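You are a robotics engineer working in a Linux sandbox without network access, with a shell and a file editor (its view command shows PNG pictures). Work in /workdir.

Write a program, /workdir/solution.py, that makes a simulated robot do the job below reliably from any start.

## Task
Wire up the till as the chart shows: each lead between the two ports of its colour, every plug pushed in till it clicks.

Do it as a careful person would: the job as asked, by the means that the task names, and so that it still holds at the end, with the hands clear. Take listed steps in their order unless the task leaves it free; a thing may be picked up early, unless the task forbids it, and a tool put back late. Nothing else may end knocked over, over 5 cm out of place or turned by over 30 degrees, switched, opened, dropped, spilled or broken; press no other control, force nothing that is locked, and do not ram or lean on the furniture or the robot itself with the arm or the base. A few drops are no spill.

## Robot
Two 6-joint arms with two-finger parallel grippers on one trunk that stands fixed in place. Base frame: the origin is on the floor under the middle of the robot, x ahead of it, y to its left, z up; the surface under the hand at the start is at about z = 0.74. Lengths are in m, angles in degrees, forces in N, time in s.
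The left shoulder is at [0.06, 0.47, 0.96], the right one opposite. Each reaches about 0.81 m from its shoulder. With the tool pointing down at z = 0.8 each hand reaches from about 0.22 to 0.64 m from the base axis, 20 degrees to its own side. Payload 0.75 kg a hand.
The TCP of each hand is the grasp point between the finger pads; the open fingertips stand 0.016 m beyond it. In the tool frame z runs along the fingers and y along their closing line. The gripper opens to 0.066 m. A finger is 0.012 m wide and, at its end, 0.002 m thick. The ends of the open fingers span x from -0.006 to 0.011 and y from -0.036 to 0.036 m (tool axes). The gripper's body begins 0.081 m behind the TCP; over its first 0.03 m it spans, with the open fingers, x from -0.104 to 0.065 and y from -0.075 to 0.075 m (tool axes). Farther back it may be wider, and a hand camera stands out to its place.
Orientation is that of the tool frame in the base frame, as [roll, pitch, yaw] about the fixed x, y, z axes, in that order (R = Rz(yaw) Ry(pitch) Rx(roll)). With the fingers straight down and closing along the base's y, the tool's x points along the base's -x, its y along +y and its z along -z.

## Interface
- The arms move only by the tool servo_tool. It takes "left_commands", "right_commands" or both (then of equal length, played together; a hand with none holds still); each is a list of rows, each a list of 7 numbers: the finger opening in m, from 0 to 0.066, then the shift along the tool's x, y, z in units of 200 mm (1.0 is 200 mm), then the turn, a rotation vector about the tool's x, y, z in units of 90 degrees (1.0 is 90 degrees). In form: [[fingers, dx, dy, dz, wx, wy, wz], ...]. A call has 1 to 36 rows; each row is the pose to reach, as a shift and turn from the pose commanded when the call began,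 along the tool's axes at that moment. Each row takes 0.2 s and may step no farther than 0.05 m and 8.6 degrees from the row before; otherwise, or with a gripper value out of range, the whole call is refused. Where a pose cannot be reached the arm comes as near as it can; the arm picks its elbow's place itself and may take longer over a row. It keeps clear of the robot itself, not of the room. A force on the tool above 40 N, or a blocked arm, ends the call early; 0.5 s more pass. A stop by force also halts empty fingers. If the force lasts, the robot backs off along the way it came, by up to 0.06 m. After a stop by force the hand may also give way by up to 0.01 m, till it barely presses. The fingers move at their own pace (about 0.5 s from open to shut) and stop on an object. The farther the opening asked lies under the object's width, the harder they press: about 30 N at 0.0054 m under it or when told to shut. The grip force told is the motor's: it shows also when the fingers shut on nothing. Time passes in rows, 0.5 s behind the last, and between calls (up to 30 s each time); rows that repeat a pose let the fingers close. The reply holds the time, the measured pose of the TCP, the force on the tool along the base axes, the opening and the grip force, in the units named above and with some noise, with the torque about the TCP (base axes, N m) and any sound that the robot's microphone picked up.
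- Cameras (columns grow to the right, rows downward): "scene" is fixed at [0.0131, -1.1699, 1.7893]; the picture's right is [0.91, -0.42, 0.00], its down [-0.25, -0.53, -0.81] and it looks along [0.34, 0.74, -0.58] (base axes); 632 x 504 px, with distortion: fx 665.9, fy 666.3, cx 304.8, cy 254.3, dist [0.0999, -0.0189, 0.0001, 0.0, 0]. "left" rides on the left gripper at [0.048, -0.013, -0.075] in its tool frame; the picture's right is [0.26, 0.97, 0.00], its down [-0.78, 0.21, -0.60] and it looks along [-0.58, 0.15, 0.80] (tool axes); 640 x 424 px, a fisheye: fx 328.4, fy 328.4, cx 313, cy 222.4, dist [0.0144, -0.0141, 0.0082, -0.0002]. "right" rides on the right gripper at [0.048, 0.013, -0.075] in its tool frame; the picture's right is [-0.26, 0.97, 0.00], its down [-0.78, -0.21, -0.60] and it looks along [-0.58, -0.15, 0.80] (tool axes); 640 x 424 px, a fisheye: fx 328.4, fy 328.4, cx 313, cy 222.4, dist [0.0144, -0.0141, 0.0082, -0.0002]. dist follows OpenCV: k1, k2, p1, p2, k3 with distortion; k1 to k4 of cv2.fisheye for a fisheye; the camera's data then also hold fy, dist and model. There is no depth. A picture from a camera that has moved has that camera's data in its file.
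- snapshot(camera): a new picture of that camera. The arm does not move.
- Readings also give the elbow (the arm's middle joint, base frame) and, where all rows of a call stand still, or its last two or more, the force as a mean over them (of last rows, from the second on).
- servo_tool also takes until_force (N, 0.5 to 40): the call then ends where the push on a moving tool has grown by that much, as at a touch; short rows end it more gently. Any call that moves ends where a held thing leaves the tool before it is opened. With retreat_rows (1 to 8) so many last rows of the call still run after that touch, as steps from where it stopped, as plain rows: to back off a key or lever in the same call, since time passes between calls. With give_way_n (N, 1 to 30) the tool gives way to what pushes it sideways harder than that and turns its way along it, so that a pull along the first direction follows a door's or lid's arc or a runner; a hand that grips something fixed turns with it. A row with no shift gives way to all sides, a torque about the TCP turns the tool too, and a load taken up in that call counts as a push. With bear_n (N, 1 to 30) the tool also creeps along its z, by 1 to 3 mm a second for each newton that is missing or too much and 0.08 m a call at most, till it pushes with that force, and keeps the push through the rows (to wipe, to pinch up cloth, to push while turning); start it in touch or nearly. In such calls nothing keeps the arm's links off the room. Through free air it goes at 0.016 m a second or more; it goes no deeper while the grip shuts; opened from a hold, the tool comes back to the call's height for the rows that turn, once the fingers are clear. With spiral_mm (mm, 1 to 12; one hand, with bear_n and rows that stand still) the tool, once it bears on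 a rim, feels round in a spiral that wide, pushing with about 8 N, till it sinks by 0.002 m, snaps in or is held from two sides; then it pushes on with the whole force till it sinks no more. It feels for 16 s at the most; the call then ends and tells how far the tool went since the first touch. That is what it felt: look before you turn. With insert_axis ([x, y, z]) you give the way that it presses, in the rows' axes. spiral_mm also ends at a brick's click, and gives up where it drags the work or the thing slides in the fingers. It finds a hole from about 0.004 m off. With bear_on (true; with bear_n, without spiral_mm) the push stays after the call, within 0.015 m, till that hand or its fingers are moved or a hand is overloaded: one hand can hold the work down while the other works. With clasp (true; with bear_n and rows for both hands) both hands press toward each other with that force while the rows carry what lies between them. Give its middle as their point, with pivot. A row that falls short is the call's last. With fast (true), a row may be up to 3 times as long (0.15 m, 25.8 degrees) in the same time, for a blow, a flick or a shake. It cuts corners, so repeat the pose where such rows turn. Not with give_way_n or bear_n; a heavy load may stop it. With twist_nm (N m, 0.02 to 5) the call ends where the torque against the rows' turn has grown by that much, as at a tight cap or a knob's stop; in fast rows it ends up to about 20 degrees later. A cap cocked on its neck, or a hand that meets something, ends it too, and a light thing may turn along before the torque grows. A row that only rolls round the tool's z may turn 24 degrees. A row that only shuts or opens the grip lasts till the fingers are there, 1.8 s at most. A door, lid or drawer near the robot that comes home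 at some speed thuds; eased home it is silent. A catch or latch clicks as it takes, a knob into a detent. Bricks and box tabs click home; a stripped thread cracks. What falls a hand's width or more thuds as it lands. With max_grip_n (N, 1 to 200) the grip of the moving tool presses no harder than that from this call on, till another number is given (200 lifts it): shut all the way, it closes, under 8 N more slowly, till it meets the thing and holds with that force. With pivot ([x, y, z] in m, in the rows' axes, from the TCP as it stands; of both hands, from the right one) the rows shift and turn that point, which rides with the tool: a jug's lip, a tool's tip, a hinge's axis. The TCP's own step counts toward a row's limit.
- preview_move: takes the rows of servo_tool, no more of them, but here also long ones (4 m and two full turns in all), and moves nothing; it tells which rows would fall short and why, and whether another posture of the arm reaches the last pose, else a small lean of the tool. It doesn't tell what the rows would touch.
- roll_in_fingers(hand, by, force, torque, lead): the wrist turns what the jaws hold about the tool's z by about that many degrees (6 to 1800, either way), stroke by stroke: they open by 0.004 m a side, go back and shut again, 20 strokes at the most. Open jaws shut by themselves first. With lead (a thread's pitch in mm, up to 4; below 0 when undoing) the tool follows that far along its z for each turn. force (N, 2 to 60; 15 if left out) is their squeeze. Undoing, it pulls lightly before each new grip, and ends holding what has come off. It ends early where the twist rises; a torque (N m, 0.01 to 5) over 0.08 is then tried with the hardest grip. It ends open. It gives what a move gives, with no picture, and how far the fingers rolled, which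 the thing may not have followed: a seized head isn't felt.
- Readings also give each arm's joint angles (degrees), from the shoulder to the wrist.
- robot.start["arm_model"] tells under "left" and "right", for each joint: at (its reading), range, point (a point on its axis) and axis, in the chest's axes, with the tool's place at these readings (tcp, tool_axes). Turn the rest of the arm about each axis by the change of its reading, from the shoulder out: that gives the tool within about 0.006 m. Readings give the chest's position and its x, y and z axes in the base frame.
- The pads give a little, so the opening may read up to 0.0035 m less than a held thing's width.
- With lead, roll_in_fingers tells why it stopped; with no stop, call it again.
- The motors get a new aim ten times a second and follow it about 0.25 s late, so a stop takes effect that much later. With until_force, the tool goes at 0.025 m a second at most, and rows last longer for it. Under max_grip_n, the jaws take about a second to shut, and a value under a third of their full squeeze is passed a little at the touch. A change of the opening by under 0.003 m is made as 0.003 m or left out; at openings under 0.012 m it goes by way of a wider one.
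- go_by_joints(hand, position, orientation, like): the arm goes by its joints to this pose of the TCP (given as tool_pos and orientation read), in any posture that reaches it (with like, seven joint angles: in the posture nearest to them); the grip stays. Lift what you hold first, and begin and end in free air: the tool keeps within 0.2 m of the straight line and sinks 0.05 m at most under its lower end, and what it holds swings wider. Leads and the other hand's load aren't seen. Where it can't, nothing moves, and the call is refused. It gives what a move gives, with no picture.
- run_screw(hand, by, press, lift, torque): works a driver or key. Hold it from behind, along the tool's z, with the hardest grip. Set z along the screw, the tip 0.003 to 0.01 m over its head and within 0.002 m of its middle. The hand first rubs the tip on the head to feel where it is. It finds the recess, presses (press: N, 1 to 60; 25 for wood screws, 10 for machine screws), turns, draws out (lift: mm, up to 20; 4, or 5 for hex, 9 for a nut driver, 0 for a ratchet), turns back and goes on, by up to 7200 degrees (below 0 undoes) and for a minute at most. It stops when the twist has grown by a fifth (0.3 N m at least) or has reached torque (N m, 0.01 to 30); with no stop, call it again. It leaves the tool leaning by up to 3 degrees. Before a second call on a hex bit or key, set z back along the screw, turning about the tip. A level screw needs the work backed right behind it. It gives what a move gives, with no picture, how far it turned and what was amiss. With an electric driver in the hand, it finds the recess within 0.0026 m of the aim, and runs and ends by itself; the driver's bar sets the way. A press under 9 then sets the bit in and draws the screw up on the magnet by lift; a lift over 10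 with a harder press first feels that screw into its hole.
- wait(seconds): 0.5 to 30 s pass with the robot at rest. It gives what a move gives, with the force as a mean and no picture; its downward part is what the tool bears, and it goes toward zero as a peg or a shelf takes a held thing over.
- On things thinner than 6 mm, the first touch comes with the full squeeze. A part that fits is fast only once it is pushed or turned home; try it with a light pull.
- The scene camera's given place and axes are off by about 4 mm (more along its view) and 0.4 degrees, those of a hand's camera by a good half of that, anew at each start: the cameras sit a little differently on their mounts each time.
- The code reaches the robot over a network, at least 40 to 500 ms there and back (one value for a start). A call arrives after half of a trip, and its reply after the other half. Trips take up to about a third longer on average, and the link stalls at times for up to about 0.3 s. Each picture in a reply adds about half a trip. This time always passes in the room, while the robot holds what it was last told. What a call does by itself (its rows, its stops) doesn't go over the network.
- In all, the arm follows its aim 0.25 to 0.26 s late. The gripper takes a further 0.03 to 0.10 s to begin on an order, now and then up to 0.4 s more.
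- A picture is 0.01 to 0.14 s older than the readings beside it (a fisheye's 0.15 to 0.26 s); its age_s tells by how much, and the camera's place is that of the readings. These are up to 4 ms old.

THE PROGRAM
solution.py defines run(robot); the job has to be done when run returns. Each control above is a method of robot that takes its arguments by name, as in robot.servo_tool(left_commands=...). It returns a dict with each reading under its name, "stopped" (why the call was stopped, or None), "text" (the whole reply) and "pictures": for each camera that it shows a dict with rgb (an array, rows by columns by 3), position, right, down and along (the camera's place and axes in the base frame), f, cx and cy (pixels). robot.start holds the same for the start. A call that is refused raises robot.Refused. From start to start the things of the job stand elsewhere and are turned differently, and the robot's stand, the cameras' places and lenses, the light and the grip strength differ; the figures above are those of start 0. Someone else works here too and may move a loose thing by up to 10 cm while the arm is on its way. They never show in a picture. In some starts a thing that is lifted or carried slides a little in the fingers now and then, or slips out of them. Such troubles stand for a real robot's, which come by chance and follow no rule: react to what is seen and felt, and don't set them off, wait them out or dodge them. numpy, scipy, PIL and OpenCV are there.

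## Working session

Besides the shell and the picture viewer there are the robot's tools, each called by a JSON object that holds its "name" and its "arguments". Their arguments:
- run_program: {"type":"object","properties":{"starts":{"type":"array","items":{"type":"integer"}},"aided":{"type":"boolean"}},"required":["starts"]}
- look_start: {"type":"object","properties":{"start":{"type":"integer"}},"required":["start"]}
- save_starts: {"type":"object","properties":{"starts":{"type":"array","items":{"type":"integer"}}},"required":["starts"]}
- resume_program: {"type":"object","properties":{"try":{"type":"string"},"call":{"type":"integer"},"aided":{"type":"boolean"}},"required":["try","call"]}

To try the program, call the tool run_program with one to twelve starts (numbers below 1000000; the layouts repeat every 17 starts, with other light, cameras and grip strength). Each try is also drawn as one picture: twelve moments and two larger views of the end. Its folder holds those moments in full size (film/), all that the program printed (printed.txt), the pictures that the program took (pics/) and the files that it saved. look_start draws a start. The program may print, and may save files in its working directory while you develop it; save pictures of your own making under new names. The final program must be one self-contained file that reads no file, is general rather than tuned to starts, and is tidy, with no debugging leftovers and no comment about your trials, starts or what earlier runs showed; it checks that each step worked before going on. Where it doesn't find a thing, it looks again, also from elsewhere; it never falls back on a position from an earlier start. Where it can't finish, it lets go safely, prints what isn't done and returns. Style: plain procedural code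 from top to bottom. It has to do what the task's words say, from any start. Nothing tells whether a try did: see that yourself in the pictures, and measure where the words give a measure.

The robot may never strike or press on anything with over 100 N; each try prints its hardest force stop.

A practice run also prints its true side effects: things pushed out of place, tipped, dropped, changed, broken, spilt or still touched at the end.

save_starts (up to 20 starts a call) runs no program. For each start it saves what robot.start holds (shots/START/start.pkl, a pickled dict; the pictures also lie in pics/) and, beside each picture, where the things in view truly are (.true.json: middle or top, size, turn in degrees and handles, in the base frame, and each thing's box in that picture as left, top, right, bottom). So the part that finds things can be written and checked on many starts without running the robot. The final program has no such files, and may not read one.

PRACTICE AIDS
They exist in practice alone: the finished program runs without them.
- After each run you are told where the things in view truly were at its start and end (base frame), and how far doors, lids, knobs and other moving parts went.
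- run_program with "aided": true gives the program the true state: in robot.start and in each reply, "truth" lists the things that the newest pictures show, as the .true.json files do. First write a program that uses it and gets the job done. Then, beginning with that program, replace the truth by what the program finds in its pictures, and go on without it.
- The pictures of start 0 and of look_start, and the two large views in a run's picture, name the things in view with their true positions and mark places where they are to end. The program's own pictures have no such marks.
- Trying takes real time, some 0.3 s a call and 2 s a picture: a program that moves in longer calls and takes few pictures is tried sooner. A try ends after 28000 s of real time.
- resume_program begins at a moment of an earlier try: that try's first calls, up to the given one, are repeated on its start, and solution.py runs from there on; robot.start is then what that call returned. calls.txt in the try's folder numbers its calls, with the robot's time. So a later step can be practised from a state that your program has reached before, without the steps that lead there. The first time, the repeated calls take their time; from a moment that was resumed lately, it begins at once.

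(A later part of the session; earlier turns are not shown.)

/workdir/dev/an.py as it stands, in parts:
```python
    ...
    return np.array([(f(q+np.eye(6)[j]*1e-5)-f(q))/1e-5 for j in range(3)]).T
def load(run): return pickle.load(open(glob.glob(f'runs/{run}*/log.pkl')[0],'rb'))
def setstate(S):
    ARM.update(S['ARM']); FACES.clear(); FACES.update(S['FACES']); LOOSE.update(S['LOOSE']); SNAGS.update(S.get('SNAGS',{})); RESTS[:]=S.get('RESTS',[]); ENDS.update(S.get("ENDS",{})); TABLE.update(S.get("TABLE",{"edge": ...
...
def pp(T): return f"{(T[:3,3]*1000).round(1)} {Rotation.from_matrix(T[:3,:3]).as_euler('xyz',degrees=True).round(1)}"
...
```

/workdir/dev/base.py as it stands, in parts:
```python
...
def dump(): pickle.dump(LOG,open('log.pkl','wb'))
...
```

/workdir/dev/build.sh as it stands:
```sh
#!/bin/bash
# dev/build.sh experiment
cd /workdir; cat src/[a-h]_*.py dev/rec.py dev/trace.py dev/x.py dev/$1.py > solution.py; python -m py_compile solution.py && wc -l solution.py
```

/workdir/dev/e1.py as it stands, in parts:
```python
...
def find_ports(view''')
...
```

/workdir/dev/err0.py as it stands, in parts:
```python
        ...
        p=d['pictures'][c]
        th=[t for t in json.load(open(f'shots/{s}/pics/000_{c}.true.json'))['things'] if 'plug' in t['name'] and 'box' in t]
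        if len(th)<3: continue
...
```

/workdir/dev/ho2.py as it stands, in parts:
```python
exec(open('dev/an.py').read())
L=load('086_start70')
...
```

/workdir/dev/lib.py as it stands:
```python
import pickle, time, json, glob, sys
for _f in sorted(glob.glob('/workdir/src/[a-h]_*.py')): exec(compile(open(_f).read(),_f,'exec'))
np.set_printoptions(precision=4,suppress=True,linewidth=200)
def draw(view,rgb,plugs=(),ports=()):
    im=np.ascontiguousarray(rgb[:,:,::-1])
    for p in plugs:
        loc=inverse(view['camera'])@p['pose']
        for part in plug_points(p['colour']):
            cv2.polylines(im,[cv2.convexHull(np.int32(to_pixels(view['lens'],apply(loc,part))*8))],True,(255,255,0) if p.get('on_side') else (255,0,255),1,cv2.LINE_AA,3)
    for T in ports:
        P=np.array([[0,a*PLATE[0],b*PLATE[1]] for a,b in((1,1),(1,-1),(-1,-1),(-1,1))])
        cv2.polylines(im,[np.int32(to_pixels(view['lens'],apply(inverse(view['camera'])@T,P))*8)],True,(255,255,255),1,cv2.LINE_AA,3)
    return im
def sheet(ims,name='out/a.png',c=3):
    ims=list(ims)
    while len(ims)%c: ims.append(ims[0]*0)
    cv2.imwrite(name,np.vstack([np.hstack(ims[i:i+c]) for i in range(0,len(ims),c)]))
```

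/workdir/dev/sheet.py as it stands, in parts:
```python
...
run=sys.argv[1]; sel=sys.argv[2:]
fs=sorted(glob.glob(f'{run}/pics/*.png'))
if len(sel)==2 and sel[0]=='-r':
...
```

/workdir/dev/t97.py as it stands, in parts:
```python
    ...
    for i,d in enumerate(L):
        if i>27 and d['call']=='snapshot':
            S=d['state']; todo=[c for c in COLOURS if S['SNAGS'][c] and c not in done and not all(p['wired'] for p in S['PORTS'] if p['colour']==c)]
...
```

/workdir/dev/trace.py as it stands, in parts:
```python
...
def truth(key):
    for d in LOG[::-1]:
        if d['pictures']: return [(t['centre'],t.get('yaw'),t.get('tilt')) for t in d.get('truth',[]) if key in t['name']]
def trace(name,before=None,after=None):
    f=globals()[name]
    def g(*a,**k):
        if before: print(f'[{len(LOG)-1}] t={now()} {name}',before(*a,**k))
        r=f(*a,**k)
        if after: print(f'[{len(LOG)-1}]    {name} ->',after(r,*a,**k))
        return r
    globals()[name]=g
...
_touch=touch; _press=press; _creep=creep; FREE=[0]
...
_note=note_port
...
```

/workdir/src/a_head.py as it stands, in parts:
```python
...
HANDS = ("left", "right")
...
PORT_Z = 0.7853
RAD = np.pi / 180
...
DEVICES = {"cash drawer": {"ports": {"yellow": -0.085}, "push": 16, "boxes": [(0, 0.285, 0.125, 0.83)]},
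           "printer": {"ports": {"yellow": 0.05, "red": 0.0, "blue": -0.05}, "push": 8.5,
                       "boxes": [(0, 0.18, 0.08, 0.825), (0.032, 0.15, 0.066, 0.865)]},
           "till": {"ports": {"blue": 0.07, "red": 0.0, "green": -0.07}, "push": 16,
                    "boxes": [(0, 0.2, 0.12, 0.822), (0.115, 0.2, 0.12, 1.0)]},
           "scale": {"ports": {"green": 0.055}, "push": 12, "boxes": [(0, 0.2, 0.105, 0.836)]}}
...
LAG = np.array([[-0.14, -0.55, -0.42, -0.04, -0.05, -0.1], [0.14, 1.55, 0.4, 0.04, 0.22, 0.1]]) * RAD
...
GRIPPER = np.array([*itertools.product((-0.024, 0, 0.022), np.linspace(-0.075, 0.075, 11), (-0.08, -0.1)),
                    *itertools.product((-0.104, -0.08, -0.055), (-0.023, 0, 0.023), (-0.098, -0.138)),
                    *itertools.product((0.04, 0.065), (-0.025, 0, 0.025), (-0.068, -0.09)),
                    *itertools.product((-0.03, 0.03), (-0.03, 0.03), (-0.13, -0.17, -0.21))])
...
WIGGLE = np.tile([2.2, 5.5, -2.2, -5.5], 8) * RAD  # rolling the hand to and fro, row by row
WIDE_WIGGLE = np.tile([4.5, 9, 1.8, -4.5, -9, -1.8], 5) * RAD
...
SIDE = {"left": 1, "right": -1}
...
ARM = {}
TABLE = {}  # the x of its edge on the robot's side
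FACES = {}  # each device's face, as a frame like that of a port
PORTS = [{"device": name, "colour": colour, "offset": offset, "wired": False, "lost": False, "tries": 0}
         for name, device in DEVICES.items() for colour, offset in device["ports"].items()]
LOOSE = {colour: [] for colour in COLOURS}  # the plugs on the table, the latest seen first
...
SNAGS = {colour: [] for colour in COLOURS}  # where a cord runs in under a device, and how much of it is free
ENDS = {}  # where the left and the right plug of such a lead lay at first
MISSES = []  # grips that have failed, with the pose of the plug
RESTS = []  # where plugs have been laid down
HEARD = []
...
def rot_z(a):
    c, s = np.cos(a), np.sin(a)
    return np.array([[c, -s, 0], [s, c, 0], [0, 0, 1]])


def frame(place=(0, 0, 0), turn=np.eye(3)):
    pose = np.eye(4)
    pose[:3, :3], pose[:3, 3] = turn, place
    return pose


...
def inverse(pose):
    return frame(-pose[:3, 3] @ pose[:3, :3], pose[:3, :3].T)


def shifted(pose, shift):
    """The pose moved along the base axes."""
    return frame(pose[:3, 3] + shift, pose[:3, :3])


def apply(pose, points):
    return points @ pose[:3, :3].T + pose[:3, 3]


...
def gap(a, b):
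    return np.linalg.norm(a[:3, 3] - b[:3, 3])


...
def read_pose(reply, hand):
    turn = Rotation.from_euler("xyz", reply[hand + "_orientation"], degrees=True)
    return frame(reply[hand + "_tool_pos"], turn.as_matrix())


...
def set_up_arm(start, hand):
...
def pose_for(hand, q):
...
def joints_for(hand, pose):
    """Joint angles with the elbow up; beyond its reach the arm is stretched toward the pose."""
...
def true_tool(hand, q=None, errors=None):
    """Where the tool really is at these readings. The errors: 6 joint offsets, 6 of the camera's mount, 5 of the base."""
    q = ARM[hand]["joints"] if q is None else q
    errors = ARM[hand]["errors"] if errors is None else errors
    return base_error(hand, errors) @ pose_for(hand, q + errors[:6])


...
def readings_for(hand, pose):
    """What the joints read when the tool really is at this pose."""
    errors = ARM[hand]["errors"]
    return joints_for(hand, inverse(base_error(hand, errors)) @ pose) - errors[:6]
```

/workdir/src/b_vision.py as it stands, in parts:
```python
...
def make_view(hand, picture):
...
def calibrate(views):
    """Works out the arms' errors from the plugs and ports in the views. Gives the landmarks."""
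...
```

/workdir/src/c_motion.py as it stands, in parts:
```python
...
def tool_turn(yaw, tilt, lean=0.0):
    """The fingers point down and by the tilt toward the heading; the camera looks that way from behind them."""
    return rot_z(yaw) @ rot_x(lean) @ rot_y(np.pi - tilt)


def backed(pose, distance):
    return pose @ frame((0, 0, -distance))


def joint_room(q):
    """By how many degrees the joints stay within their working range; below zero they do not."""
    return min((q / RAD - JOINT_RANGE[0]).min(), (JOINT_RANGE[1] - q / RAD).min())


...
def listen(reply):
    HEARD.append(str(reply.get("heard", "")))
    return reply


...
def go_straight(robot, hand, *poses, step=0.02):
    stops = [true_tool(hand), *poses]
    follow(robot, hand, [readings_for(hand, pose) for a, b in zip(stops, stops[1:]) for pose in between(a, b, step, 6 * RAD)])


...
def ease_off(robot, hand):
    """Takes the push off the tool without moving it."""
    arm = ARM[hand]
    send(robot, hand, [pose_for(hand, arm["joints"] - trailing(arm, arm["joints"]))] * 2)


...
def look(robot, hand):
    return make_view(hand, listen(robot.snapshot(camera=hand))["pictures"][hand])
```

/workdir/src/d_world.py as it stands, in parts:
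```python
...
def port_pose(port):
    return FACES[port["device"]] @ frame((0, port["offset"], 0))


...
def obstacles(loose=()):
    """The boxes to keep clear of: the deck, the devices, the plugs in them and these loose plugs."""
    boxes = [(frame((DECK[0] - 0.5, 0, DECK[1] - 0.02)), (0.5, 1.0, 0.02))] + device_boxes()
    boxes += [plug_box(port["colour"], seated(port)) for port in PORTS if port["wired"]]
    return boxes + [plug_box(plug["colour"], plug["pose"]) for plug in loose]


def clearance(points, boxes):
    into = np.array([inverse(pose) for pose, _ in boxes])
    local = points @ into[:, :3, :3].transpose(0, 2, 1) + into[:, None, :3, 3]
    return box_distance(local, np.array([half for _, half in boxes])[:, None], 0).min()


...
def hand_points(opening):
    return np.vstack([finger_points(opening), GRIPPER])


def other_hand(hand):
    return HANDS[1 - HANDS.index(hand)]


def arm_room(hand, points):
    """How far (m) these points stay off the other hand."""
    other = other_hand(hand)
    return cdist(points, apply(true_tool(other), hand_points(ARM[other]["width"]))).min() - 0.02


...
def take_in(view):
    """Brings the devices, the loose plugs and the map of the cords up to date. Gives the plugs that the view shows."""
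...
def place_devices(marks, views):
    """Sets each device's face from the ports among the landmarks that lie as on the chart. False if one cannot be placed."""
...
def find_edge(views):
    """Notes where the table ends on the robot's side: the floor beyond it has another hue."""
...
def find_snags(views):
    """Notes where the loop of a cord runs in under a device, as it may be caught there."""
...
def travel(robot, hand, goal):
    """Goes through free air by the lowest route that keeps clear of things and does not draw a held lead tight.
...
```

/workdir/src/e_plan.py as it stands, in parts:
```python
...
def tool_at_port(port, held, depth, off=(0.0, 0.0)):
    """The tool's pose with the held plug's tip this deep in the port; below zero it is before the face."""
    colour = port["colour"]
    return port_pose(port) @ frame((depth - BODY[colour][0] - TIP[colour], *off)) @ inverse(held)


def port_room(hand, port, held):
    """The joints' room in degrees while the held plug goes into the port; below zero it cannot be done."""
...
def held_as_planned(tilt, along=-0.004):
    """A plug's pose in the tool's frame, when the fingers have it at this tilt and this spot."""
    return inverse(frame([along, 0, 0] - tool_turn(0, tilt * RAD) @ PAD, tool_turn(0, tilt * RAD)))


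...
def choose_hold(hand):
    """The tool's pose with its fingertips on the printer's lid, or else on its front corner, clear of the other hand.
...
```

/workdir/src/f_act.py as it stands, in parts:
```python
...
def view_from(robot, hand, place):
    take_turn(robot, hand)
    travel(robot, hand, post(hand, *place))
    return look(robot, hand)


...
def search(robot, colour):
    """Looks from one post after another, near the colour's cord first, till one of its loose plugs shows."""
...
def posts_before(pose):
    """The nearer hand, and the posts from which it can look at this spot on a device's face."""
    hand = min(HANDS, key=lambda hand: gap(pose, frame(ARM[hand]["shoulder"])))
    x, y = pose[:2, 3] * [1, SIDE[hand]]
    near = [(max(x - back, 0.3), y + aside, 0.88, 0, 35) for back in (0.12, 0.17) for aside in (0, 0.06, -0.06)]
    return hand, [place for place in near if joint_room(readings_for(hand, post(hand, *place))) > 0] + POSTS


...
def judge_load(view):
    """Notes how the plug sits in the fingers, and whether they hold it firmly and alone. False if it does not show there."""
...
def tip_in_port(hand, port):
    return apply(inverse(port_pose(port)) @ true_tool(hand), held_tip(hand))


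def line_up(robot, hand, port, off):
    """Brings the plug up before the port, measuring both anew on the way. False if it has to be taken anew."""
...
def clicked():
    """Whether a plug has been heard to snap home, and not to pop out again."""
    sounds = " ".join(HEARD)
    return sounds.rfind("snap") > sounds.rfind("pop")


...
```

```bash
cd /workdir && cat > dev/pz.py <<'EOF'
exec(open('dev/an.py').read())
import os
def pics(run):
    d=glob.glob(f'runs/{run}*')[0]; st=pickle.load(open(f"shots/{d.split('start')[1]}/start.pkl",'rb'))
    for h in HANDS: set_up_arm(st,h)
    P=[]
    for f in sorted(glob.glob(d+'/pics/*.png'),key=lambda f:int(os.path.basename(f).split('_')[0])):
        n,h=os.path.basename(f)[:-4].split('_')
        if int(n)==0: continue
        p=json.load(open(f[:-4]+'.json')); p['rgb']=cv2.imread(f)[:,:,::-1].copy(); P.append((int(n),h,p))
    S=[(int(l.split()[0]),float(l.split()[1])) for l in open(d+'/calls.txt') if 'snapshot' in l]
    views=[make_view(h,p) for n,h,p in P[:12]]; marks=calibrate(views); print(place_devices(marks,views)); find_edge(views)
    for v in views: take_in(v)
    find_snags(views)
    for n,f in FACES.items(): print(n,pp(f))
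    return [(c,t,n,h,p) for (c,t),(n,h,p) in zip(S,P)]
def state(): 
    import copy; return copy.deepcopy(dict(ARM=ARM,FACES=FACES,PORTS=PORTS,LOOSE=LOOSE,MISSES=MISSES,SNAGS=SNAGS,RESTS=RESTS,ENDS=ENDS,TABLE=TABLE))
def cached(run):
    f=f'out/pz_{run}.pkl'
    if not os.path.exists(f): P=pics(run); pickle.dump((P,state()),open(f,'wb'))
    P,S=pickle.load(open(f,'rb')); setstate(S); return P
def show(P,calls,c=4,k=0.6,box=None):
    ims=[]
    for call,t,n,h,p in P:
        if call in calls:
            im=np.uint8(255*(p['rgb'][:,:,::-1]/255.)**0.7)
            if box: im=im[box[0]:box[1],box[2]:box[3]]
            im=cv2.resize(im,None,fx=k,fy=k,interpolation=cv2.INTER_CUBIC); cv2.putText(im,f'{call} {h}',(5,20),0,0.6,(255,255,255),2); ims.append(im)
    sheet(ims,c=c)
EOF
cat > dev/t1.py <<'EOF'
exec(open('dev/pz.py').read())
P=cached('088_start323')
for c,t,n,h,p in P:
    if c<345: continue
    v=make_view(h,p); T=true_tool(h,v['joints'])
    print(c,t,h,'tool',pp(T),'room %.0f'%joint_room(v['joints']),[pp(x) for x in find_ports(v,'blue')])
show(P,[349,354,390,395,432,435,471,511,530,555,593,622],c=4,k=1.1,box=(60,330,150,480))
EOF
python dev/t1.py
```

```text
True
printer [496.  149.5 785.3] [0.  0.  0.5]
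till [521.8 -86.7 785.3] [0.  0.  0.4]
cash drawer [500.5 382.5 785.3] [ 0.   0.  -1.2]
scale [ 485.8 -328.8  785.3] [  0.    0.  -25.1]
347 778.0 left tool [322.1  32.1 759.4] [-179.8   19.8 -107.6] room 9 []
349 780.0 left tool [325.5  32.2 818.2] [-179.5   19.5 -107.1] room 14 []
352 786.1 left tool [420.1 101.4 804.2] [-179.5   17.2  178.4] room 30 ['[494.1 100.7 785.7] [-0.  -0.1 -0.5]']
354 788.1 left tool [437.1 101.6 801.4] [-179.3   14.4  179.3] room 27 []
390 978.0 left tool [458.3 103.3 800.5] [-179.    14.3 -178.8] room 25 ['[516.  108.7 785.5] [-0.1  0.1  1.3]']
393 981.8 left tool [441.3 106.4 804.1] [-179.2   13.7 -179.1] room 27 ['[515.4 108.4 785.7] [-0.  -0.1  1.1]']
395 983.8 left tool [462.  107.6 801. ] [-179.4   10.1 -178.8] room 23 []
432 1174.9 left tool [484.9 108.3 799.7] [-179.1   10.2 -177.6] room 20 ['[537.3 114.8 785.6] [0.  0.1 2. ]']
435 1179.0 left tool [467.  112.  804.6] [-179.5   10.7 -178. ] room 23 []
444 1192.7 left tool [464.5 112.  760.2] [-180.    25.4 -178. ] room 22 ['[537.4 115.1 785.6] [-0.5  0.  -5.8]']
446 1194.7 left tool [461.6 112.1 815.5] [ 179.8   25.4 -178.3] room 29 []
454 1206.2 left tool [396.1 103.7 819.7] [-180.    23.4  178.7] room 33 ['[538.2 114.4 785.5] [-0.1 -0.1  1.7]']
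456 1209.3 left tool [392.4 100.9 822.4] [-179.9   25.2 -175.8] room 34 ['[537.8 114.2 785.4] [ 0.  -0.1  1.7]']
458 1212.2 left tool [413.4 102.1 774.7] [ 179.7   25.1 -175.8] room 27 ['[537.2 114.2 785.5] [ 0. -0.  2.]']
464 1220.1 left tool [424.2 102.3 760.1] [-179.9   25.2 -176.5] room 25 ['[537.  114.3 785.7] [ 0.  -0.   1.7]']
466 1222.1 left tool [422.4 100.7 814.4] [-179.6   24.6 -177.3] room 31 ['[537.6 114.3 785.7] [-0.  -0.1  1.9]']
469 1225.9 left tool [464.8 111.4 805.6] [-179.7   23.2 -178.7] room 27 []
471 1227.9 left tool [481.6 112.6 801.9] [-179.7   22.9 -178.8] room 25 []
511 1435.2 left tool [502.7 113.5 804.2] [-179.5   23.  -179. ] room 23 []
530 1553.8 left tool [492.  113.4 810.1] [-178.3   23.7 -178.2] room 25 []
533 1557.6 left tool [474.9 111.5 801. ] [-179.7   23.2 -180. ] room 26 []
535 1560.9 left tool [490.1 110.7 806.5] [-179.6   41.2  180. ] room 26 []
548 1583.5 left tool [485.5 112.  760.3] [-179.6   24.9 -179.4] room 20 ['[548.  113.  785.7] [-0.4  0.  -2.8]']
550 1585.6 left tool [484.1 113.6 817.3] [-180.    24.4 -179.8] room 27 []
553 1589.1 left tool [474.3 110.2 803.1] [-179.3   21.4 -177.7] room 25 []
555 1591.1 left tool [491.5 111.2 801.1] [-178.9   20.7 -177.5] room 23 []
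593 1789.6 left tool [508.7 112.6 801.1] [-179.1   21.  -177.1] room 21 ['[556.8 119.  785.4] [-0.2  0.   0.1]']
596 1793.8 left tool [483.2 118.4 803.1] [-179.6   21.4 -178.6] room 25 []
598 1796.5 left tool [507.4 119.9 805.8] [-179.    28.   179.7] room 25 []
605 1808.0 left tool [417.8 201.9 826.6] [-178.6   14.8  178.7] room 29 []
607 1812.3 left tool [421.8 182.2 820.9] [ 179.9   24.8 -136.4] room 33 []
609 1814.9 left tool [437.6 197.5 778.1] [-179.8   25.3 -135.9] room 28 []
615 1822.7 left tool [442.7 202.1 760.1] [-179.7   25.4 -136.1] room 26 []
617 1824.7 left tool [443.1 201.8 815.6] [-179.5   25.3 -136.1] room 32 []
620 1829.8 left tool [483.3 118.9 805. ] [-179.5   20.7  179.9] room 26 []
622 1831.8 left tool [500.8 118.5 802.4] [-179.7   22.   179.9] room 23 []
654 1969.7 left tool [502.3 122.3 861.4] [-179.8   22.2 -179.8] room 29 []
656 1976.2 left tool [377.  296.  880.7] [-179.8   35.3 -179.5] room 18 []
658 1980.3 left tool [435.5 221.  879.1] [179.8  35.1 179.6] room 23 []
660 1983.2 left tool [436.9 169.1 879. ] [179.8  35.  179.9] room 29 []
662 1986.4 left tool [437.6 119.2 879.3] [179.7  34.7 179.7] room 34 []
665 1999.6 right tool [398.6 -17.1 876.5] [-178.8   35.1 -179.2] room 29 []
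667 2002.9 right tool [400.7 -88.1 879.7] [-179.7   34.7 -179.9] room 38 []
669 2006.4 right tool [ 400.4 -157.2  880.9] [179.5  35.1 179.4] room 30 []
671 2010.8 right tool [ 389.5 -279.6  879.5] [ 179.8   35.  -179.8] room 17 []
```

View /workdir/out/a.png

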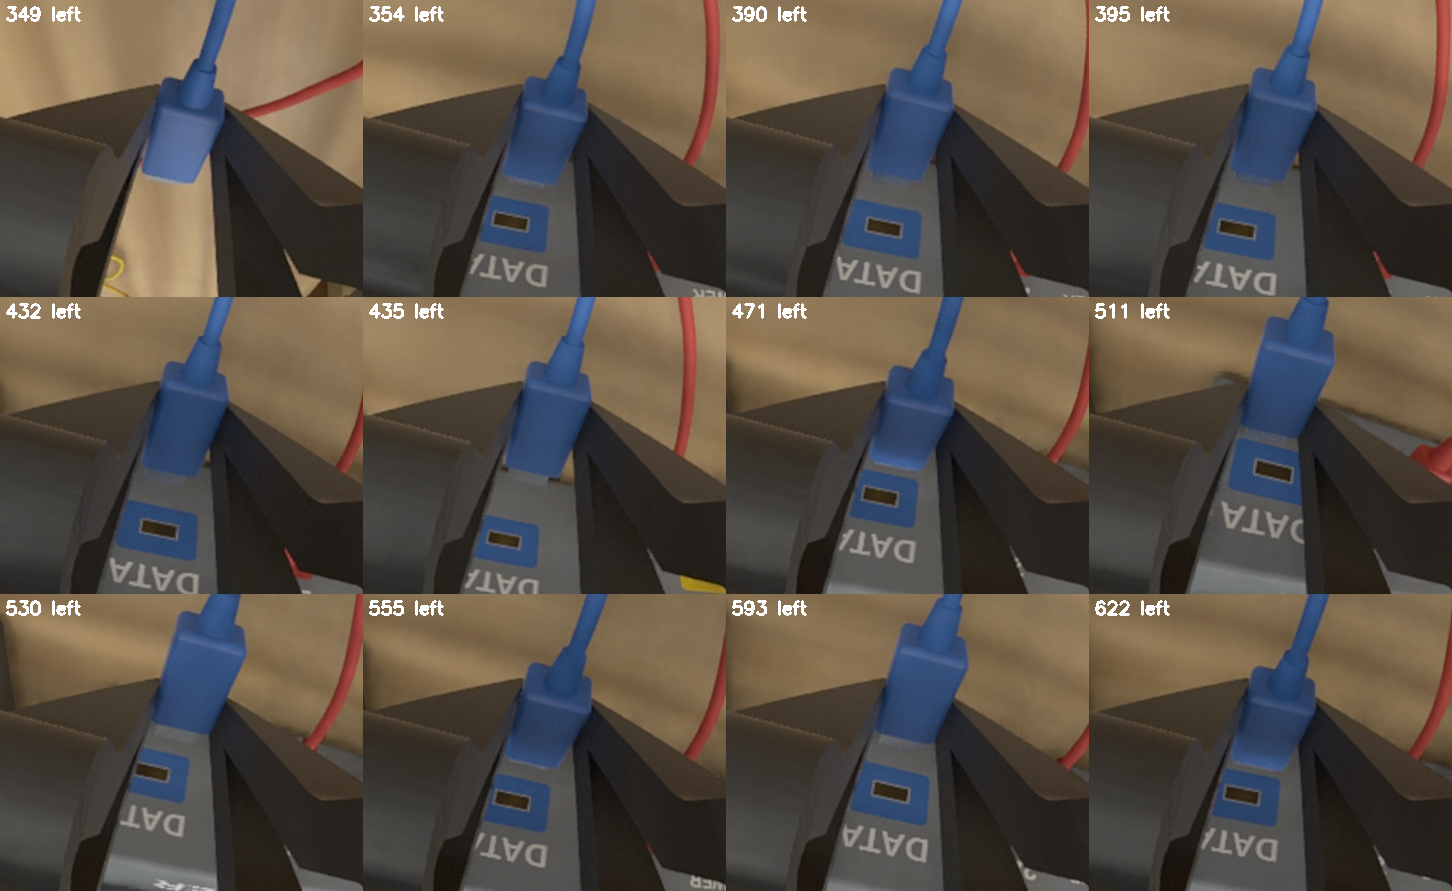

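```bash
cd /workdir && cat > dev/t2.py <<'EOF'
exec(open('dev/pz.py').read())
import re
lay={}
for tr in sorted(glob.glob('runs/08[236]*/trace.txt')):
    n=int(tr.split('start')[1].split('/')[0]); t=open(tr).read(); F={}
    for name in DEVICES:
        m=re.search(r'^ +'+name+r' \[(.*?)\] \[(.*?)\]',t,re.M)
        F[name]=frame(np.array(m[1].split(),float)/1000,rot_z(float(m[2].split()[2])*RAD))
    lay[n%17]=F
pickle.dump(lay,open('out/lay.pkl','wb'))
cached('088_start323')
for h in HANDS: ARM[h]['errors']*=0
ks=sorted(lay)[int(sys.argv[1])::2]
for k in ks:
  for d in (0.022,):
    FACES.update(lay[k]); FACES['printer']=shifted(FACES['printer'],(d,0,0)); out=[]
    for port in PORTS[1:4]:
        s=port['colour'][0]+':'
        for h in HANDS:
            s+=' '+h[0].upper()+'['
            for tilt in (15,25,35,45):
                held=held_as_planned(tilt)
                if port_room(h,port,held)<=0: s+=' '; continue
                ARM[h]['joints']=readings_for(h,tool_at_port(port,held,0.006)); ARM[h]['width']=0.016
                s+='H' if choose_hold(other_hand(h)) is not None else '.'
            s+=']'
        out.append(s)
    print('L%02d'%k,(FACES['printer'][:2,3]*1000).round(),' | '.join(out),flush=True)
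EOF
time ( (python dev/t2.py 0 & python dev/t2.py 1; wait) | sort ); grep -h -B1 "PRESS printer" runs/08[236]*/trace.txt | grep -v '^--' | sed -E 's/\([-0-9]+\)//g; s/ +/ /g' | awk '/choose_hold/{h=($4=="False")?"free":"hold"} /PRESS/{print h,$0}' | cut -c1-170 | grep -E "^free" ; python - <<'EOF'
import pickle
s=pickle.load(open('/workdir/shots/323/start.pkl','rb')); print(s['arm_model']['right']['range'])
EOF
```

```text
L00 [518. 148.] y: L[HHHH] R[    ] | r: L[...H] R[    ] | b: L[....] R[    ]
L01 [519. -11.] y: L[HHHH] R[    ] | r: L[  HH] R[ HHH] | b: L[    ] R[HHHH]
L02 [440.  89.] y: L[HHHH] R[    ] | r: L[.HHH] R[    ] | b: L[....] R[ HHH]
L03 [494.  84.] y: L[HHHH] R[    ] | r: L[.HHH] R[    ] | b: L[....] R[  HH]
L04 [563.  45.] y: L[HHHH] R[    ] | r: L[ ...] R[    ] | b: L[   .] R[   H]
L05 [566.  39.] y: L[HHHH] R[    ] | r: L[ ...] R[    ] | b: L[    ] R[  HH]
L06 [559.  85.] y: L[HHHH] R[    ] | r: L[..HH] R[    ] | b: L[ ...] R[    ]
L07 [485.  72.] y: L[HHHH] R[    ] | r: L[.HHH] R[    ] | b: L[....] R[ HHH]
L08 [545.  89.] y: L[HHH.] R[    ] | r: L[....] R[    ] | b: L[ ...] R[    ]
L09 [512.  86.] y: L[HHHH] R[    ] | r: L[..HH] R[    ] | b: L[....] R[   H]
L10 [540. -57.] y: L[  HH] R[  ..] | r: L[    ] R[.HHH] | b: L[    ] R[HHHH]
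L11 [564. 144.] y: L[....] R[    ] | r: L[....] R[    ] | b: L[....] R[    ]
L12 [551.  44.] y: L[HHHH] R[    ] | r: L[ .HH] R[    ] | b: L[  ..] R[  HH]
L13 [571.  38.] y: L[HHHH] R[    ] | r: L[  ..] R[    ] | b: L[    ] R[  HH]
L14 [467.  81.] y: L[HHHH] R[    ] | r: L[..HH] R[    ] | b: L[....] R[ HHH]
L15 [568.  39.] y: L[HHHH] R[    ] | r: L[ HHH] R[    ] | b: L[    ] R[  HH]
L16 [567. 138.] y: L[....] R[    ] | r: L[....] R[    ] | b: L[....] R[    ]
[[-175.0, 175.0], [-104.0, 70.0], [0.0, 0.0], [2.0, 178.0], [-175.0, 175.0], [-105.0, 126.0], [-175.0, 175.0]]
real	0m30.646s
user	0m58.198s
sys	0m0.196s
```

```bash
cd /workdir && cat > dev/t3.py <<'EOF'
exec(open('dev/pz.py').read())
lay=pickle.load(open('out/lay.pkl','rb'))
cached('088_start323')
for h in HANDS: ARM[h]['errors']*=0
print({k:ARM['right'][k] for k in ('upper','fore','tool','crank')})
HB=[((-0.024,0.022),(-0.075,0.075),(-0.1,-0.08)),((-0.104,0),(-0.023,0.023),(-0.138,-0.098)),((0.02,0.065),(-0.025,0.025),(-0.09,-0.068)),((-0.03,0.03),(-0.03,0.03),(-0.21,-0.1))]
def hb(T): return [(T@frame(np.mean(b,axis=1)),np.diff(b,axis=1)[:,0]/2) for b in HB]
def best(hand):
    o=other_hand(hand); To=true_tool(o); Po=apply(To,hand_points(0.016)); Bo=hb(To)
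    boxes,points,side,res=obstacles(),hand_points(0.004),SIDE[hand],(0,)
    for x,y,yaw,tilt in itertools.product((0.05,0.065,0.08,0.095,0.11,0.125),(0.045,),range(30,91,10),(30,40,45,50,55,60,65,70)):
        place=apply(FACES['printer'],np.array([x,y*side,0.865-PORT_Z]))
        p0=backed(frame(place,tool_turn(-side*yaw*RAD,tilt*RAD)),0.016)
        jr=min(joint_room(readings_for(hand,shifted(p0,(0,0,up)))) for up in (0.04,-0.03))
        if jr<0: continue
        for roll in range(-120,121,15):
            pose=p0@frame(turn=rot_z(roll*RAD))
            r=min(clearance(apply(pose,GRIPPER),boxes),clearance(apply(pose,points),Bo))
            if r>res[0]:
                r=min(r,clearance(Po,hb(pose)),cdist(apply(pose,points),Po).min())
                if r>res[0]: res=(round(r,3),'x',x,'yaw',yaw,'tilt',tilt,'roll',roll,'jr',round(jr),'pts',round(arm_room(hand,apply(pose,points))+0.02,3),'obst',round(clearance(apply(pose,GRIPPER),boxes),3))
    return res
for k in ((0,6,8),(11,16))[int(sys.argv[1])]:
  for d in (0,0.022):
    FACES.update(lay[k]); FACES['printer']=shifted(FACES['printer'],(d,0,0))
    for port in PORTS[3:0:-1][:3 if k>8 else 1]:
        for tilt in (15,25,40):
            ARM['left']['joints']=readings_for('left',tool_at_port(port,held_as_planned(tilt),0.009)); ARM['left']['width']=0.016
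            print('L%02d'%k,d,port['colour'],tilt,*best('right'),flush=True)
EOF
time ( (python dev/t3.py 0 & python dev/t3.py 1; wait) | sort ); for f in runs/08[236]*/trace.txt; do grep -E "choose_hold|PRESS printer" $f | sed -E 's/\([-0-9]+\)//g; s/ +/ /g' | awk -v f=${f:5:11} '/choose_hold/{h=($4=="False")?"free":"hold"} /PRESS/{print f,h,$0}' | grep free | cut -c1-160; done
```

```text
L00 0 blue 15 0.002 x 0.05 yaw 70 tilt 70 roll -75 jr 3 pts 0.004 obst 0.013
L00 0 blue 25 0.009 x 0.05 yaw 70 tilt 70 roll -60 jr 3 pts 0.011 obst 0.021
L00 0 blue 40 0.021 x 0.05 yaw 70 tilt 70 roll -60 jr 3 pts 0.025 obst 0.021
L00 0.022 blue 15 0
L00 0.022 blue 25 0
L00 0.022 blue 40 0.006 x 0.05 yaw 60 tilt 70 roll 30 jr 2 pts 0.015 obst 0.015
L06 0 blue 15 0.007 x 0.095 yaw 60 tilt 70 roll 30 jr 1 pts 0.01 obst 0.007
L06 0 blue 25 0.015 x 0.065 yaw 70 tilt 65 roll -60 jr 3 pts 0.015 obst 0.018
L06 0 blue 40 0.024 x 0.05 yaw 70 tilt 65 roll -60 jr 6 pts 0.024 obst 0.029
L06 0.022 blue 15 0.004 x 0.05 yaw 70 tilt 65 roll -120 jr 1 pts 0.008 obst 0.014
L06 0.022 blue 25 0.007 x 0.05 yaw 70 tilt 70 roll 30 jr 1 pts 0.012 obst 0.007
L06 0.022 blue 40 0.019 x 0.05 yaw 70 tilt 60 roll -75 jr 1 pts 0.021 obst 0.019
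L08 0 blue 15 0
L08 0 blue 25 0
L08 0 blue 40 0
L08 0.022 blue 15 0
L08 0.022 blue 25 0
L08 0.022 blue 40 0
L11 0 blue 15 0
L11 0 blue 25 0
L11 0 blue 40 0
L11 0 red 15 0
L11 0 red 25 0
L11 0 red 40 0
L11 0 yellow 15 0
L11 0 yellow 25 0
L11 0 yellow 40 0
L11 0.022 blue 15 0
L11 0.022 blue 25 0
L11 0.022 blue 40 0
L11 0.022 red 15 0
L11 0.022 red 25 0
L11 0.022 red 40 0
L11 0.022 yellow 15 0
L11 0.022 yellow 25 0
L11 0.022 yellow 40 0
L16 0 blue 15 0
L16 0 blue 25 0
L16 0 blue 40 0
L16 0 red 15 0
L16 0 red 25 0
L16 0 red 40 0
L16 0 yellow 15 0
L16 0 yellow 25 0
L16 0 yellow 40 0
L16 0.022 blue 15 0
L16 0.022 blue 25 0
L16 0.022 blue 40 0
L16 0.022 red 15 0
L16 0.022 red 25 0
L16 0.022 red 40 0
L16 0.022 yellow 15 0
L16 0.022 yellow 25 0
L16 0.022 yellow 40 0
{'upper': np.float64(0.3058945243053559), 'fore': np.float64(0.2999630810616533), 'tool': np.float64(0.1997156478596507), 'crank': np.float64(0.19596386115042186)}
{'upper': np.float64(0.3058945243053559), 'fore': np.float64(0.2999630810616533), 'tool': np.float64(0.1997156478596507), 'crank': np.float64(0.19596386115042186)}
082_start40 free [347] PRESS printer blue left 4.0 6.8 9.1 [ 9.1 0.6 -0.3] [-0. 7. -1.] 15 => True
082_start42 free [165] PRESS printer red left 3.8 6.0 8.1 9.9 [ 9.9 0.7 -0.5] [ 0. 5. -1.] 12 => True
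082_start42 free [310] PRESS printer blue left 3.9 5.7 6.6 7.2 7.9 8.7 9.8 10.9 12.2 [12.2 0.4 -1.8] [-9. 18. -1.] 6 => True
082_start43 free [274] PRESS printer blue left 3.0 4.5 5.5 6.3 7.2 8.5 9.6 [ 9.6 -1.1 -1.9] [-1. 8. -0.] 10 => True
082_start43 free [312] PRESS printer red left 5.8 8.3 10.0 [10. 0.5 -0.1] [1. 3. 0.] 13 => True
082_start45 free [218] PRESS printer red left 5.8 9.5 [ 9.5 0.4 -0.1] [-9. 12. 0.] 4 => True
082_start45 free [304] PRESS printer blue left 4.6 6.0 6.9 7.7 8.5 8.8 10.1 10.8 10.7 12.7 13.9 [13.9 -2.3 -1.8] [-9. 14. 2.] 5 => True
083_start51 free [245] PRESS printer red left 5.0 7.7 10.0 [10. 0.8 -0.2] [1. 4. 0.] 11 => True
083_start51 free [355] PRESS printer blue left 4.5 6.4 6.9 8.0 8.7 9.1 11.0 12.3 13.5 [13.5 -0.4 -1.7] [5. 3. 0.] 18 => True
083_start55 free [55] PRESS printer red left 4.2 6.3 8.6 [ 8.6 0.2 -1.1] [-1. 8. -1.] 12 => True
083_start67 free [247] PRESS printer red left 6.2 10.3 [10.3 0.3 0.5] [-1. 6. -0.] 11 => True
083_start67 free [385] PRESS printer blue left 3.8 5.5 6.6 7.2 7.6 8.0 9.4 10.6 11.5 12.1 13.5 [13.5 -2.3 -1.7] [-12. 23. -3.] 9 => True
real	0m3.991s
user	0m5.905s
sys	0m0.184s
```

```bash
cd /workdir && cat > dev/t4.py <<'EOF'
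exec(open('dev/pz.py').read())
ims=[]
for f in sorted(glob.glob('shots/2*/pics/000_scene.true.json')):
    T=json.load(open(f)); T=T if isinstance(T,list) else T.get('things',T)
    for t in T:
        if 'printer' in t['name'] and len(ims)<8:
            if not ims: print(t)
            b=[v for k,v in t.items() if 'box' in k][0]; cx,cy=int((b[0]+b[2])/2),int((b[1]+b[3])/2)
            im=cv2.imread(f.replace('.true.json','.png'))[cy-60:cy+60,cx-70:cx+70]
            if im.shape[:2]==(120,140): ims.append(cv2.resize(np.uint8(255*(im/255.)**0.7),(385,330),interpolation=cv2.INTER_CUBIC))
P=cached('088_start323')
for c,t,n,h,p in P:
    if c in (20,22,660,7): ims.append(cv2.resize(np.uint8(255*(p['rgb'][:,:,::-1]/255.)**0.7),(385,330)))
sheet(ims,c=4)
EOF
python dev/t4.py
```

```text
{'name': 'receipt printer', 'centre': [0.512, 0.083, 0.807], 'size': [0.16, 0.18, 0.135], 'yaw': -95.0, 'tilt': 0, 'foot_top_z': [0.74, 0.875], 'box': [186, 234, 286, 316]}
```

View /workdir/out/a.png

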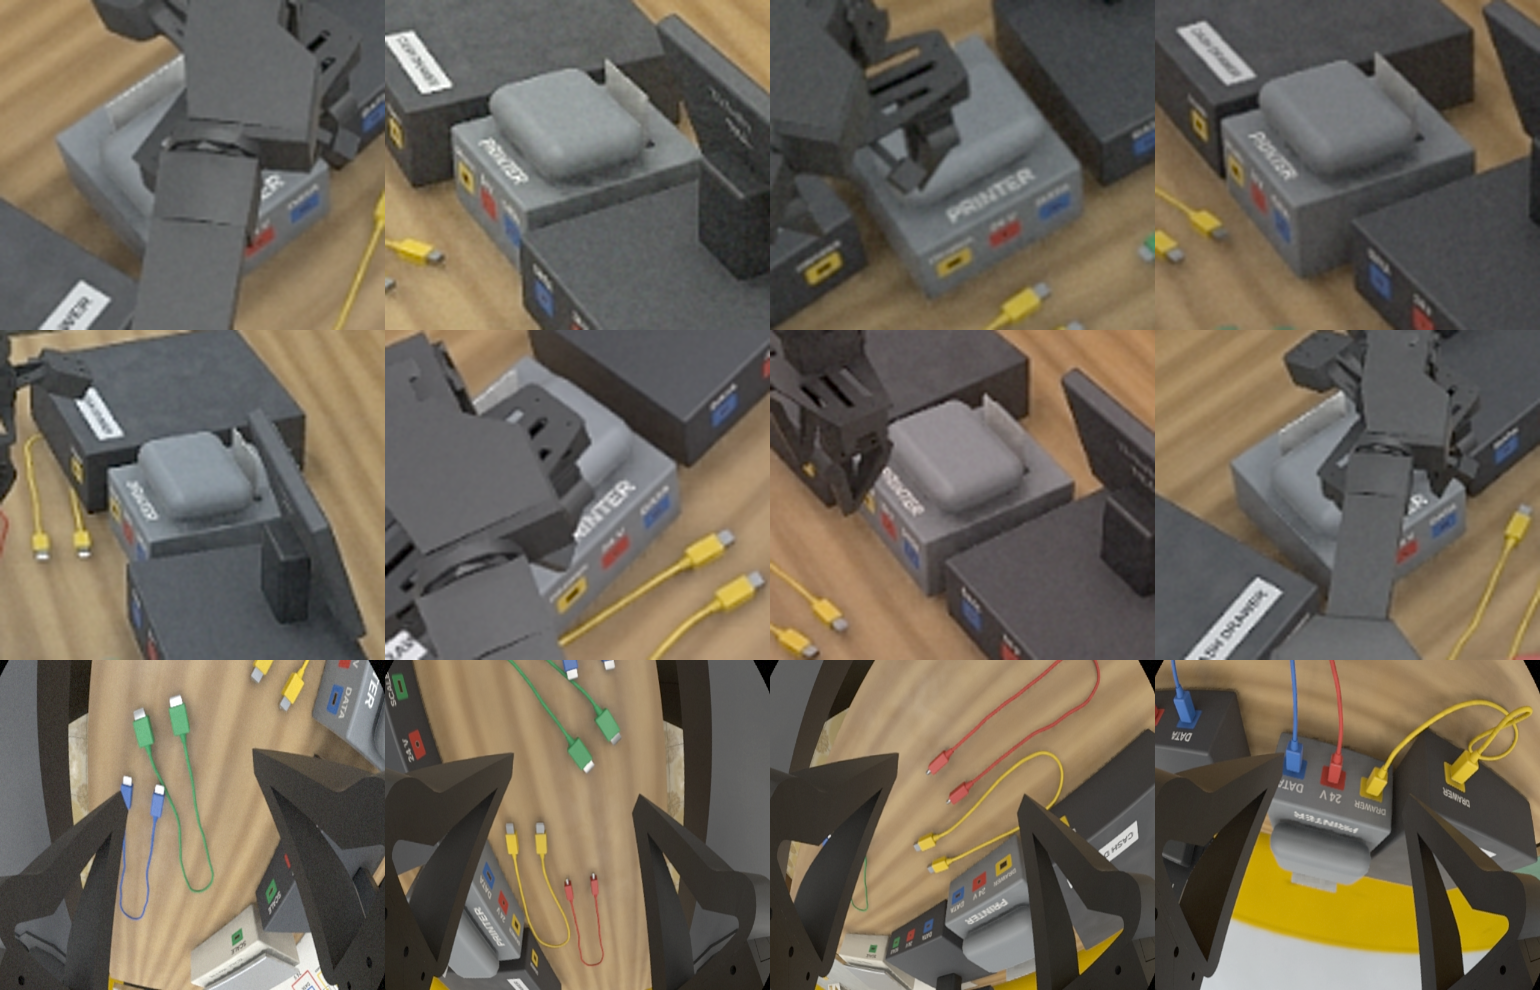

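```bash
cd /workdir && python - <<'EOF'
import pickle
P,S=pickle.load(open('out/pz_088_start323.pkl','rb')); pickle.dump(S,open('out/s323.pkl','wb'))
EOF
cat dev/x.py | head -20
cat > dev/r1.py <<'EOF'
def resume(robot,f='/workdir/out/s323.pkl'):
    S=pickle.load(open(f,'rb')); ARM.update(S['ARM']); FACES.update(S['FACES']); LOOSE.update(S['LOOSE']); TABLE.update(S['TABLE'])
    r=robot.wait(seconds=0.5)
    for h in HANDS:
        a=ARM[h]; a['joints']=joints_for(h,read_pose(r,h)); a['width']=r[h+'_gripper_width']; a['force']=np.array(r[h+'_ft_force'])
        a['aim']=pose_for(h,a['joints']-LAG.mean(axis=0))
def where(robot,tag):
    port=PORTS[3]; hand,places=posts_before(port_pose(port)); ARM[hand]['opening']=0.066
    v=view_from(robot,hand,places[0])
    for x in find_ports(v,'blue'):
        if gap(x,port_pose(port))<0.08: print(tag,pp(x),truth('printer')); _note(port,x)
EOF
cat dev/r1.py - > dev/e1.py <<'EOF'
def st(tag,h='left'): print('    ',tag,pp(inverse(FACES['printer'])@backed(true_tool(h),-0.016)),ARM[h]['force'],np.linalg.norm(ARM[h]['force']).round())
def drag(robot,x,y,z,tilt,down,far):
    h='left'; F=FACES['printer']; out=-F[:3,0]
    T=backed(frame(apply(F,np.array([x,y,z-PORT_Z])),tool_turn(-25*RAD,tilt*RAD)),0.016)
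    print('DRAG',x,y,z,tilt,down,far,'room',joint_room(readings_for(h,shifted(T,(0,0,-down)))).round(),'clear',clearance(apply(T,GRIPPER),obstacles()).round(3))
    ARM[h]['opening']=0.004
    travel(robot,h,shifted(T,(0,0,0.905-z)))
    try:
        go_straight(robot,h,T,step=0.008); st('at')
        go_straight(robot,h,shifted(T,(0,0,-down)),shifted(T,out*far-[0,0,down]),step=0.004); st('drawn')
    except RuntimeError as e: print(e)
    ease_off(robot,h); st('eased')
    go_straight(robot,h,shifted(true_tool(h),(0,0,0.045)))
    where(robot,'after')
def main(robot):
    resume(robot); where(robot,'before')
    drag(robot,0.1,0.0,0.865,35,0.025,0.025)
    drag(robot,0.1,0.0,0.865,35,0.04,0.025)
    drag(robot,0.165,0.054,0.85,45,0.008,0.035)
EOF
dev/build.sh e1
```

```text
2120 solution.py
```

{"name": "resume_program", "arguments": {"try": "088_start323", "call": 26, "aided": true}}

```text
start 323: the program ran to its end; ended at 138 s after 24 calls; force stops 0; side effects: none; picture: runs/090_start323/film.png
truly, at the start (base frame, m): yellow lead middle [0.451, 0.235, 0.743]; yellow plug middle [0.405, 0.1, 0.746], turned 164.0 degrees; yellow plug middle [0.451, 0.087, 0.746], turned 164.0 degrees; red lead middle [0.376, 0.342, 0.743]; red plug middle [0.338, 0.202, 0.746], turned 174.0 degrees; red plug middle [0.386, 0.197, 0.746], turned 174.0 degrees; blue lead middle [0.28, -0.233, 0.743]; blue plug middle [0.259, -0.089, 0.746], turned -1.0 degrees; blue plug middle [0.307, -0.09, 0.746], turned -1.0 degrees; green lead middle [0.364, -0.125, 0.743]; green plug middle [0.276, -0.01, 0.746], turned 26.0 degrees; green plug middle [0.319, 0.011, 0.746], turned 26.0 degrees; till computer middle [0.619, -0.083, 0.868], turned -90.0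 degrees; receipt printer middle [0.582, 0.152, 0.807], turned -90.0 degrees; counter scale middle [0.572, -0.368, 0.788], turned -115.0 degrees
truly, at the end (base frame, m): yellow lead middle [0.446, 0.236, 0.743]; yellow plug middle [0.405, 0.1, 0.746], turned 164.0 degrees; yellow plug middle [0.451, 0.086, 0.746], turned 169.0 degrees; red lead middle [0.376, 0.342, 0.743]; red plug middle [0.338, 0.202, 0.746], turned 174.0 degrees; red plug middle [0.386, 0.197, 0.746], turned 174.0 degrees; blue lead middle [0.28, -0.233, 0.743]; blue plug middle [0.259, -0.089, 0.746], turned -1.0 degrees; blue plug middle [0.307, -0.09, 0.746], turned -1.0 degrees; green lead middle [0.364, -0.125, 0.743]; green plug middle [0.276, -0.01, 0.746], turned 26.0 degrees; green plug middle [0.319, 0.011, 0.746], turned 26.0 degrees; receipt printer middle [0.573, 0.156, 0.807], turned -83.0 degrees; till computer middle [0.619, -0.083, 0.868], turned -90.0 degrees; counter scale middle [0.572, -0.368, 0.788], turned -115.0 degrees; cash drawer middle [0.638, 0.382, 0.785], turned -91.0 degrees
before [495.9  98.8 784.7] [-0.  -0.1  0.6] [([0.582, 0.152, 0.807], -90.0, 0)]
DRAG 0.1 0.0 0.865 35 0.025 0.025 room 19.0 clear 0.034
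     at [102.7  -1.7  88.6] [-179.7   35.7  154.4] [ 0.45 -0.86 10.22] 10.0
     drawn [89.5 -0.6 88.6] [-179.4   38.8  155. ] [17.68 -8.19 11.83] 23.0
     eased [89.2 -0.6 88.6] [-179.5   38.8  155. ] [16.78 -7.64 12.02] 22.0
after [496.4  98.9 784.9] [-0.  -0.1  0.5] [([0.582, 0.152, 0.807], -90.0, 0)]
DRAG 0.1 0.0 0.865 35 0.04 0.025 room 17.0 clear 0.034
     at [103.9  -1.1  88.4] [-179.8   35.9  154.5] [ 0.79 -1.99  9.88] 10.0
     drawn [93.5 -2.1 89. ] [-179.3   40.9  155. ] [19.22 -7.42 17.08] 27.0
     eased [93.3 -2.  89. ] [-179.3   40.8  155.1] [18.6  -7.36 17.54] 27.0
after [496.3  98.9 784.9] [-0.  -0.1  0.7] [([0.582, 0.152, 0.807], -90.0, 0)]
DRAG 0.165 0.054 0.85 45 0.008 0.035 room 6.0 clear 0.011
     at [168.5  53.2  70.8] [-179.7   45.9  154.8] [ 2.22 -0.62  7.73] 8.0
     drawn [143.5  62.9  79.3] [-179.9   48.1  155.4] [22.98 -4.97  4.2 ] 24.0
     eased [143.   62.9  79.3] [-179.9   48.   155.4] [21.74 -3.82  4.21] 22.0
after [493.9  93.5 784.7] [ 0.  -0.1  7.2] [([0.573, 0.156, 0.807], -83.0, 0)]
```

```bash
cd /workdir && cat >> dev/r1.py <<'EOF'
def ready(robot):
    resume(robot); port=PORTS[3]; a=ARM['left']
    for p in PORTS: p['wired']=p is not port
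    for c in LOOSE: LOOSE[c]=[]
    a['opening']=0.0; a['load']={'colour':'blue','on_side':False,'port':port,'firm':True,'tangled':False,'pose':held_as_planned(18)}
    judge_load(look(robot,'left')); return port
def tell(robot,tag,port):
    r=listen(robot.snapshot(camera='left')); near=port_pose(port)[:3,3]
    T=[(t['name'].split()[0][:3],[round(1000*v) for v in t['centre']],t['yaw'],t['tilt']) for t in r['truth'] if 'printer' in t['name'] or 'plug' in t['name'] and np.linalg.norm(t['centre']-near)<0.075]
    print(tag,'tip',(tip_in_port('left',port)*1000).round(1),'F',ARM['left']['force'].round(),*T,clicked())
def watched(robot,port,every=2):
    global send
    old=send; n=[0]
    def s(*a,**k):
        old(*a,**k)
        if len(a[2])>25:
            n[0]+=1
            if n[0]%every==0 or clicked(): tell(robot,f'  r{n[0]}',port)
    send=s
EOF
cat dev/r1.py - > dev/e2.py <<'EOF'
def main(robot):
    port=ready(robot); h='left'; off=np.zeros(2)
    print(line_up(robot,h,port,off)); HEARD.clear(); _touch(robot,h,port,off); tell(robot,'touch',port)
    watched(robot,port)
    if _press(robot,h,port,WIGGLE,(3,2)+(0,)*22,3.5,0.016): print('wide'); _press(robot,h,port,WIDE_WIGGLE,(0,)*4,way=0.018)
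    ease_off(robot,h); tell(robot,'eased',port)
    for k in range(3):
        go_straight(robot,h,shifted(true_tool(h),-0.008*port_pose(port)[:3,0]),step=0.002); tell(robot,'pull',port)
EOF
dev/build.sh e2
```

```text
2128 solution.py
```

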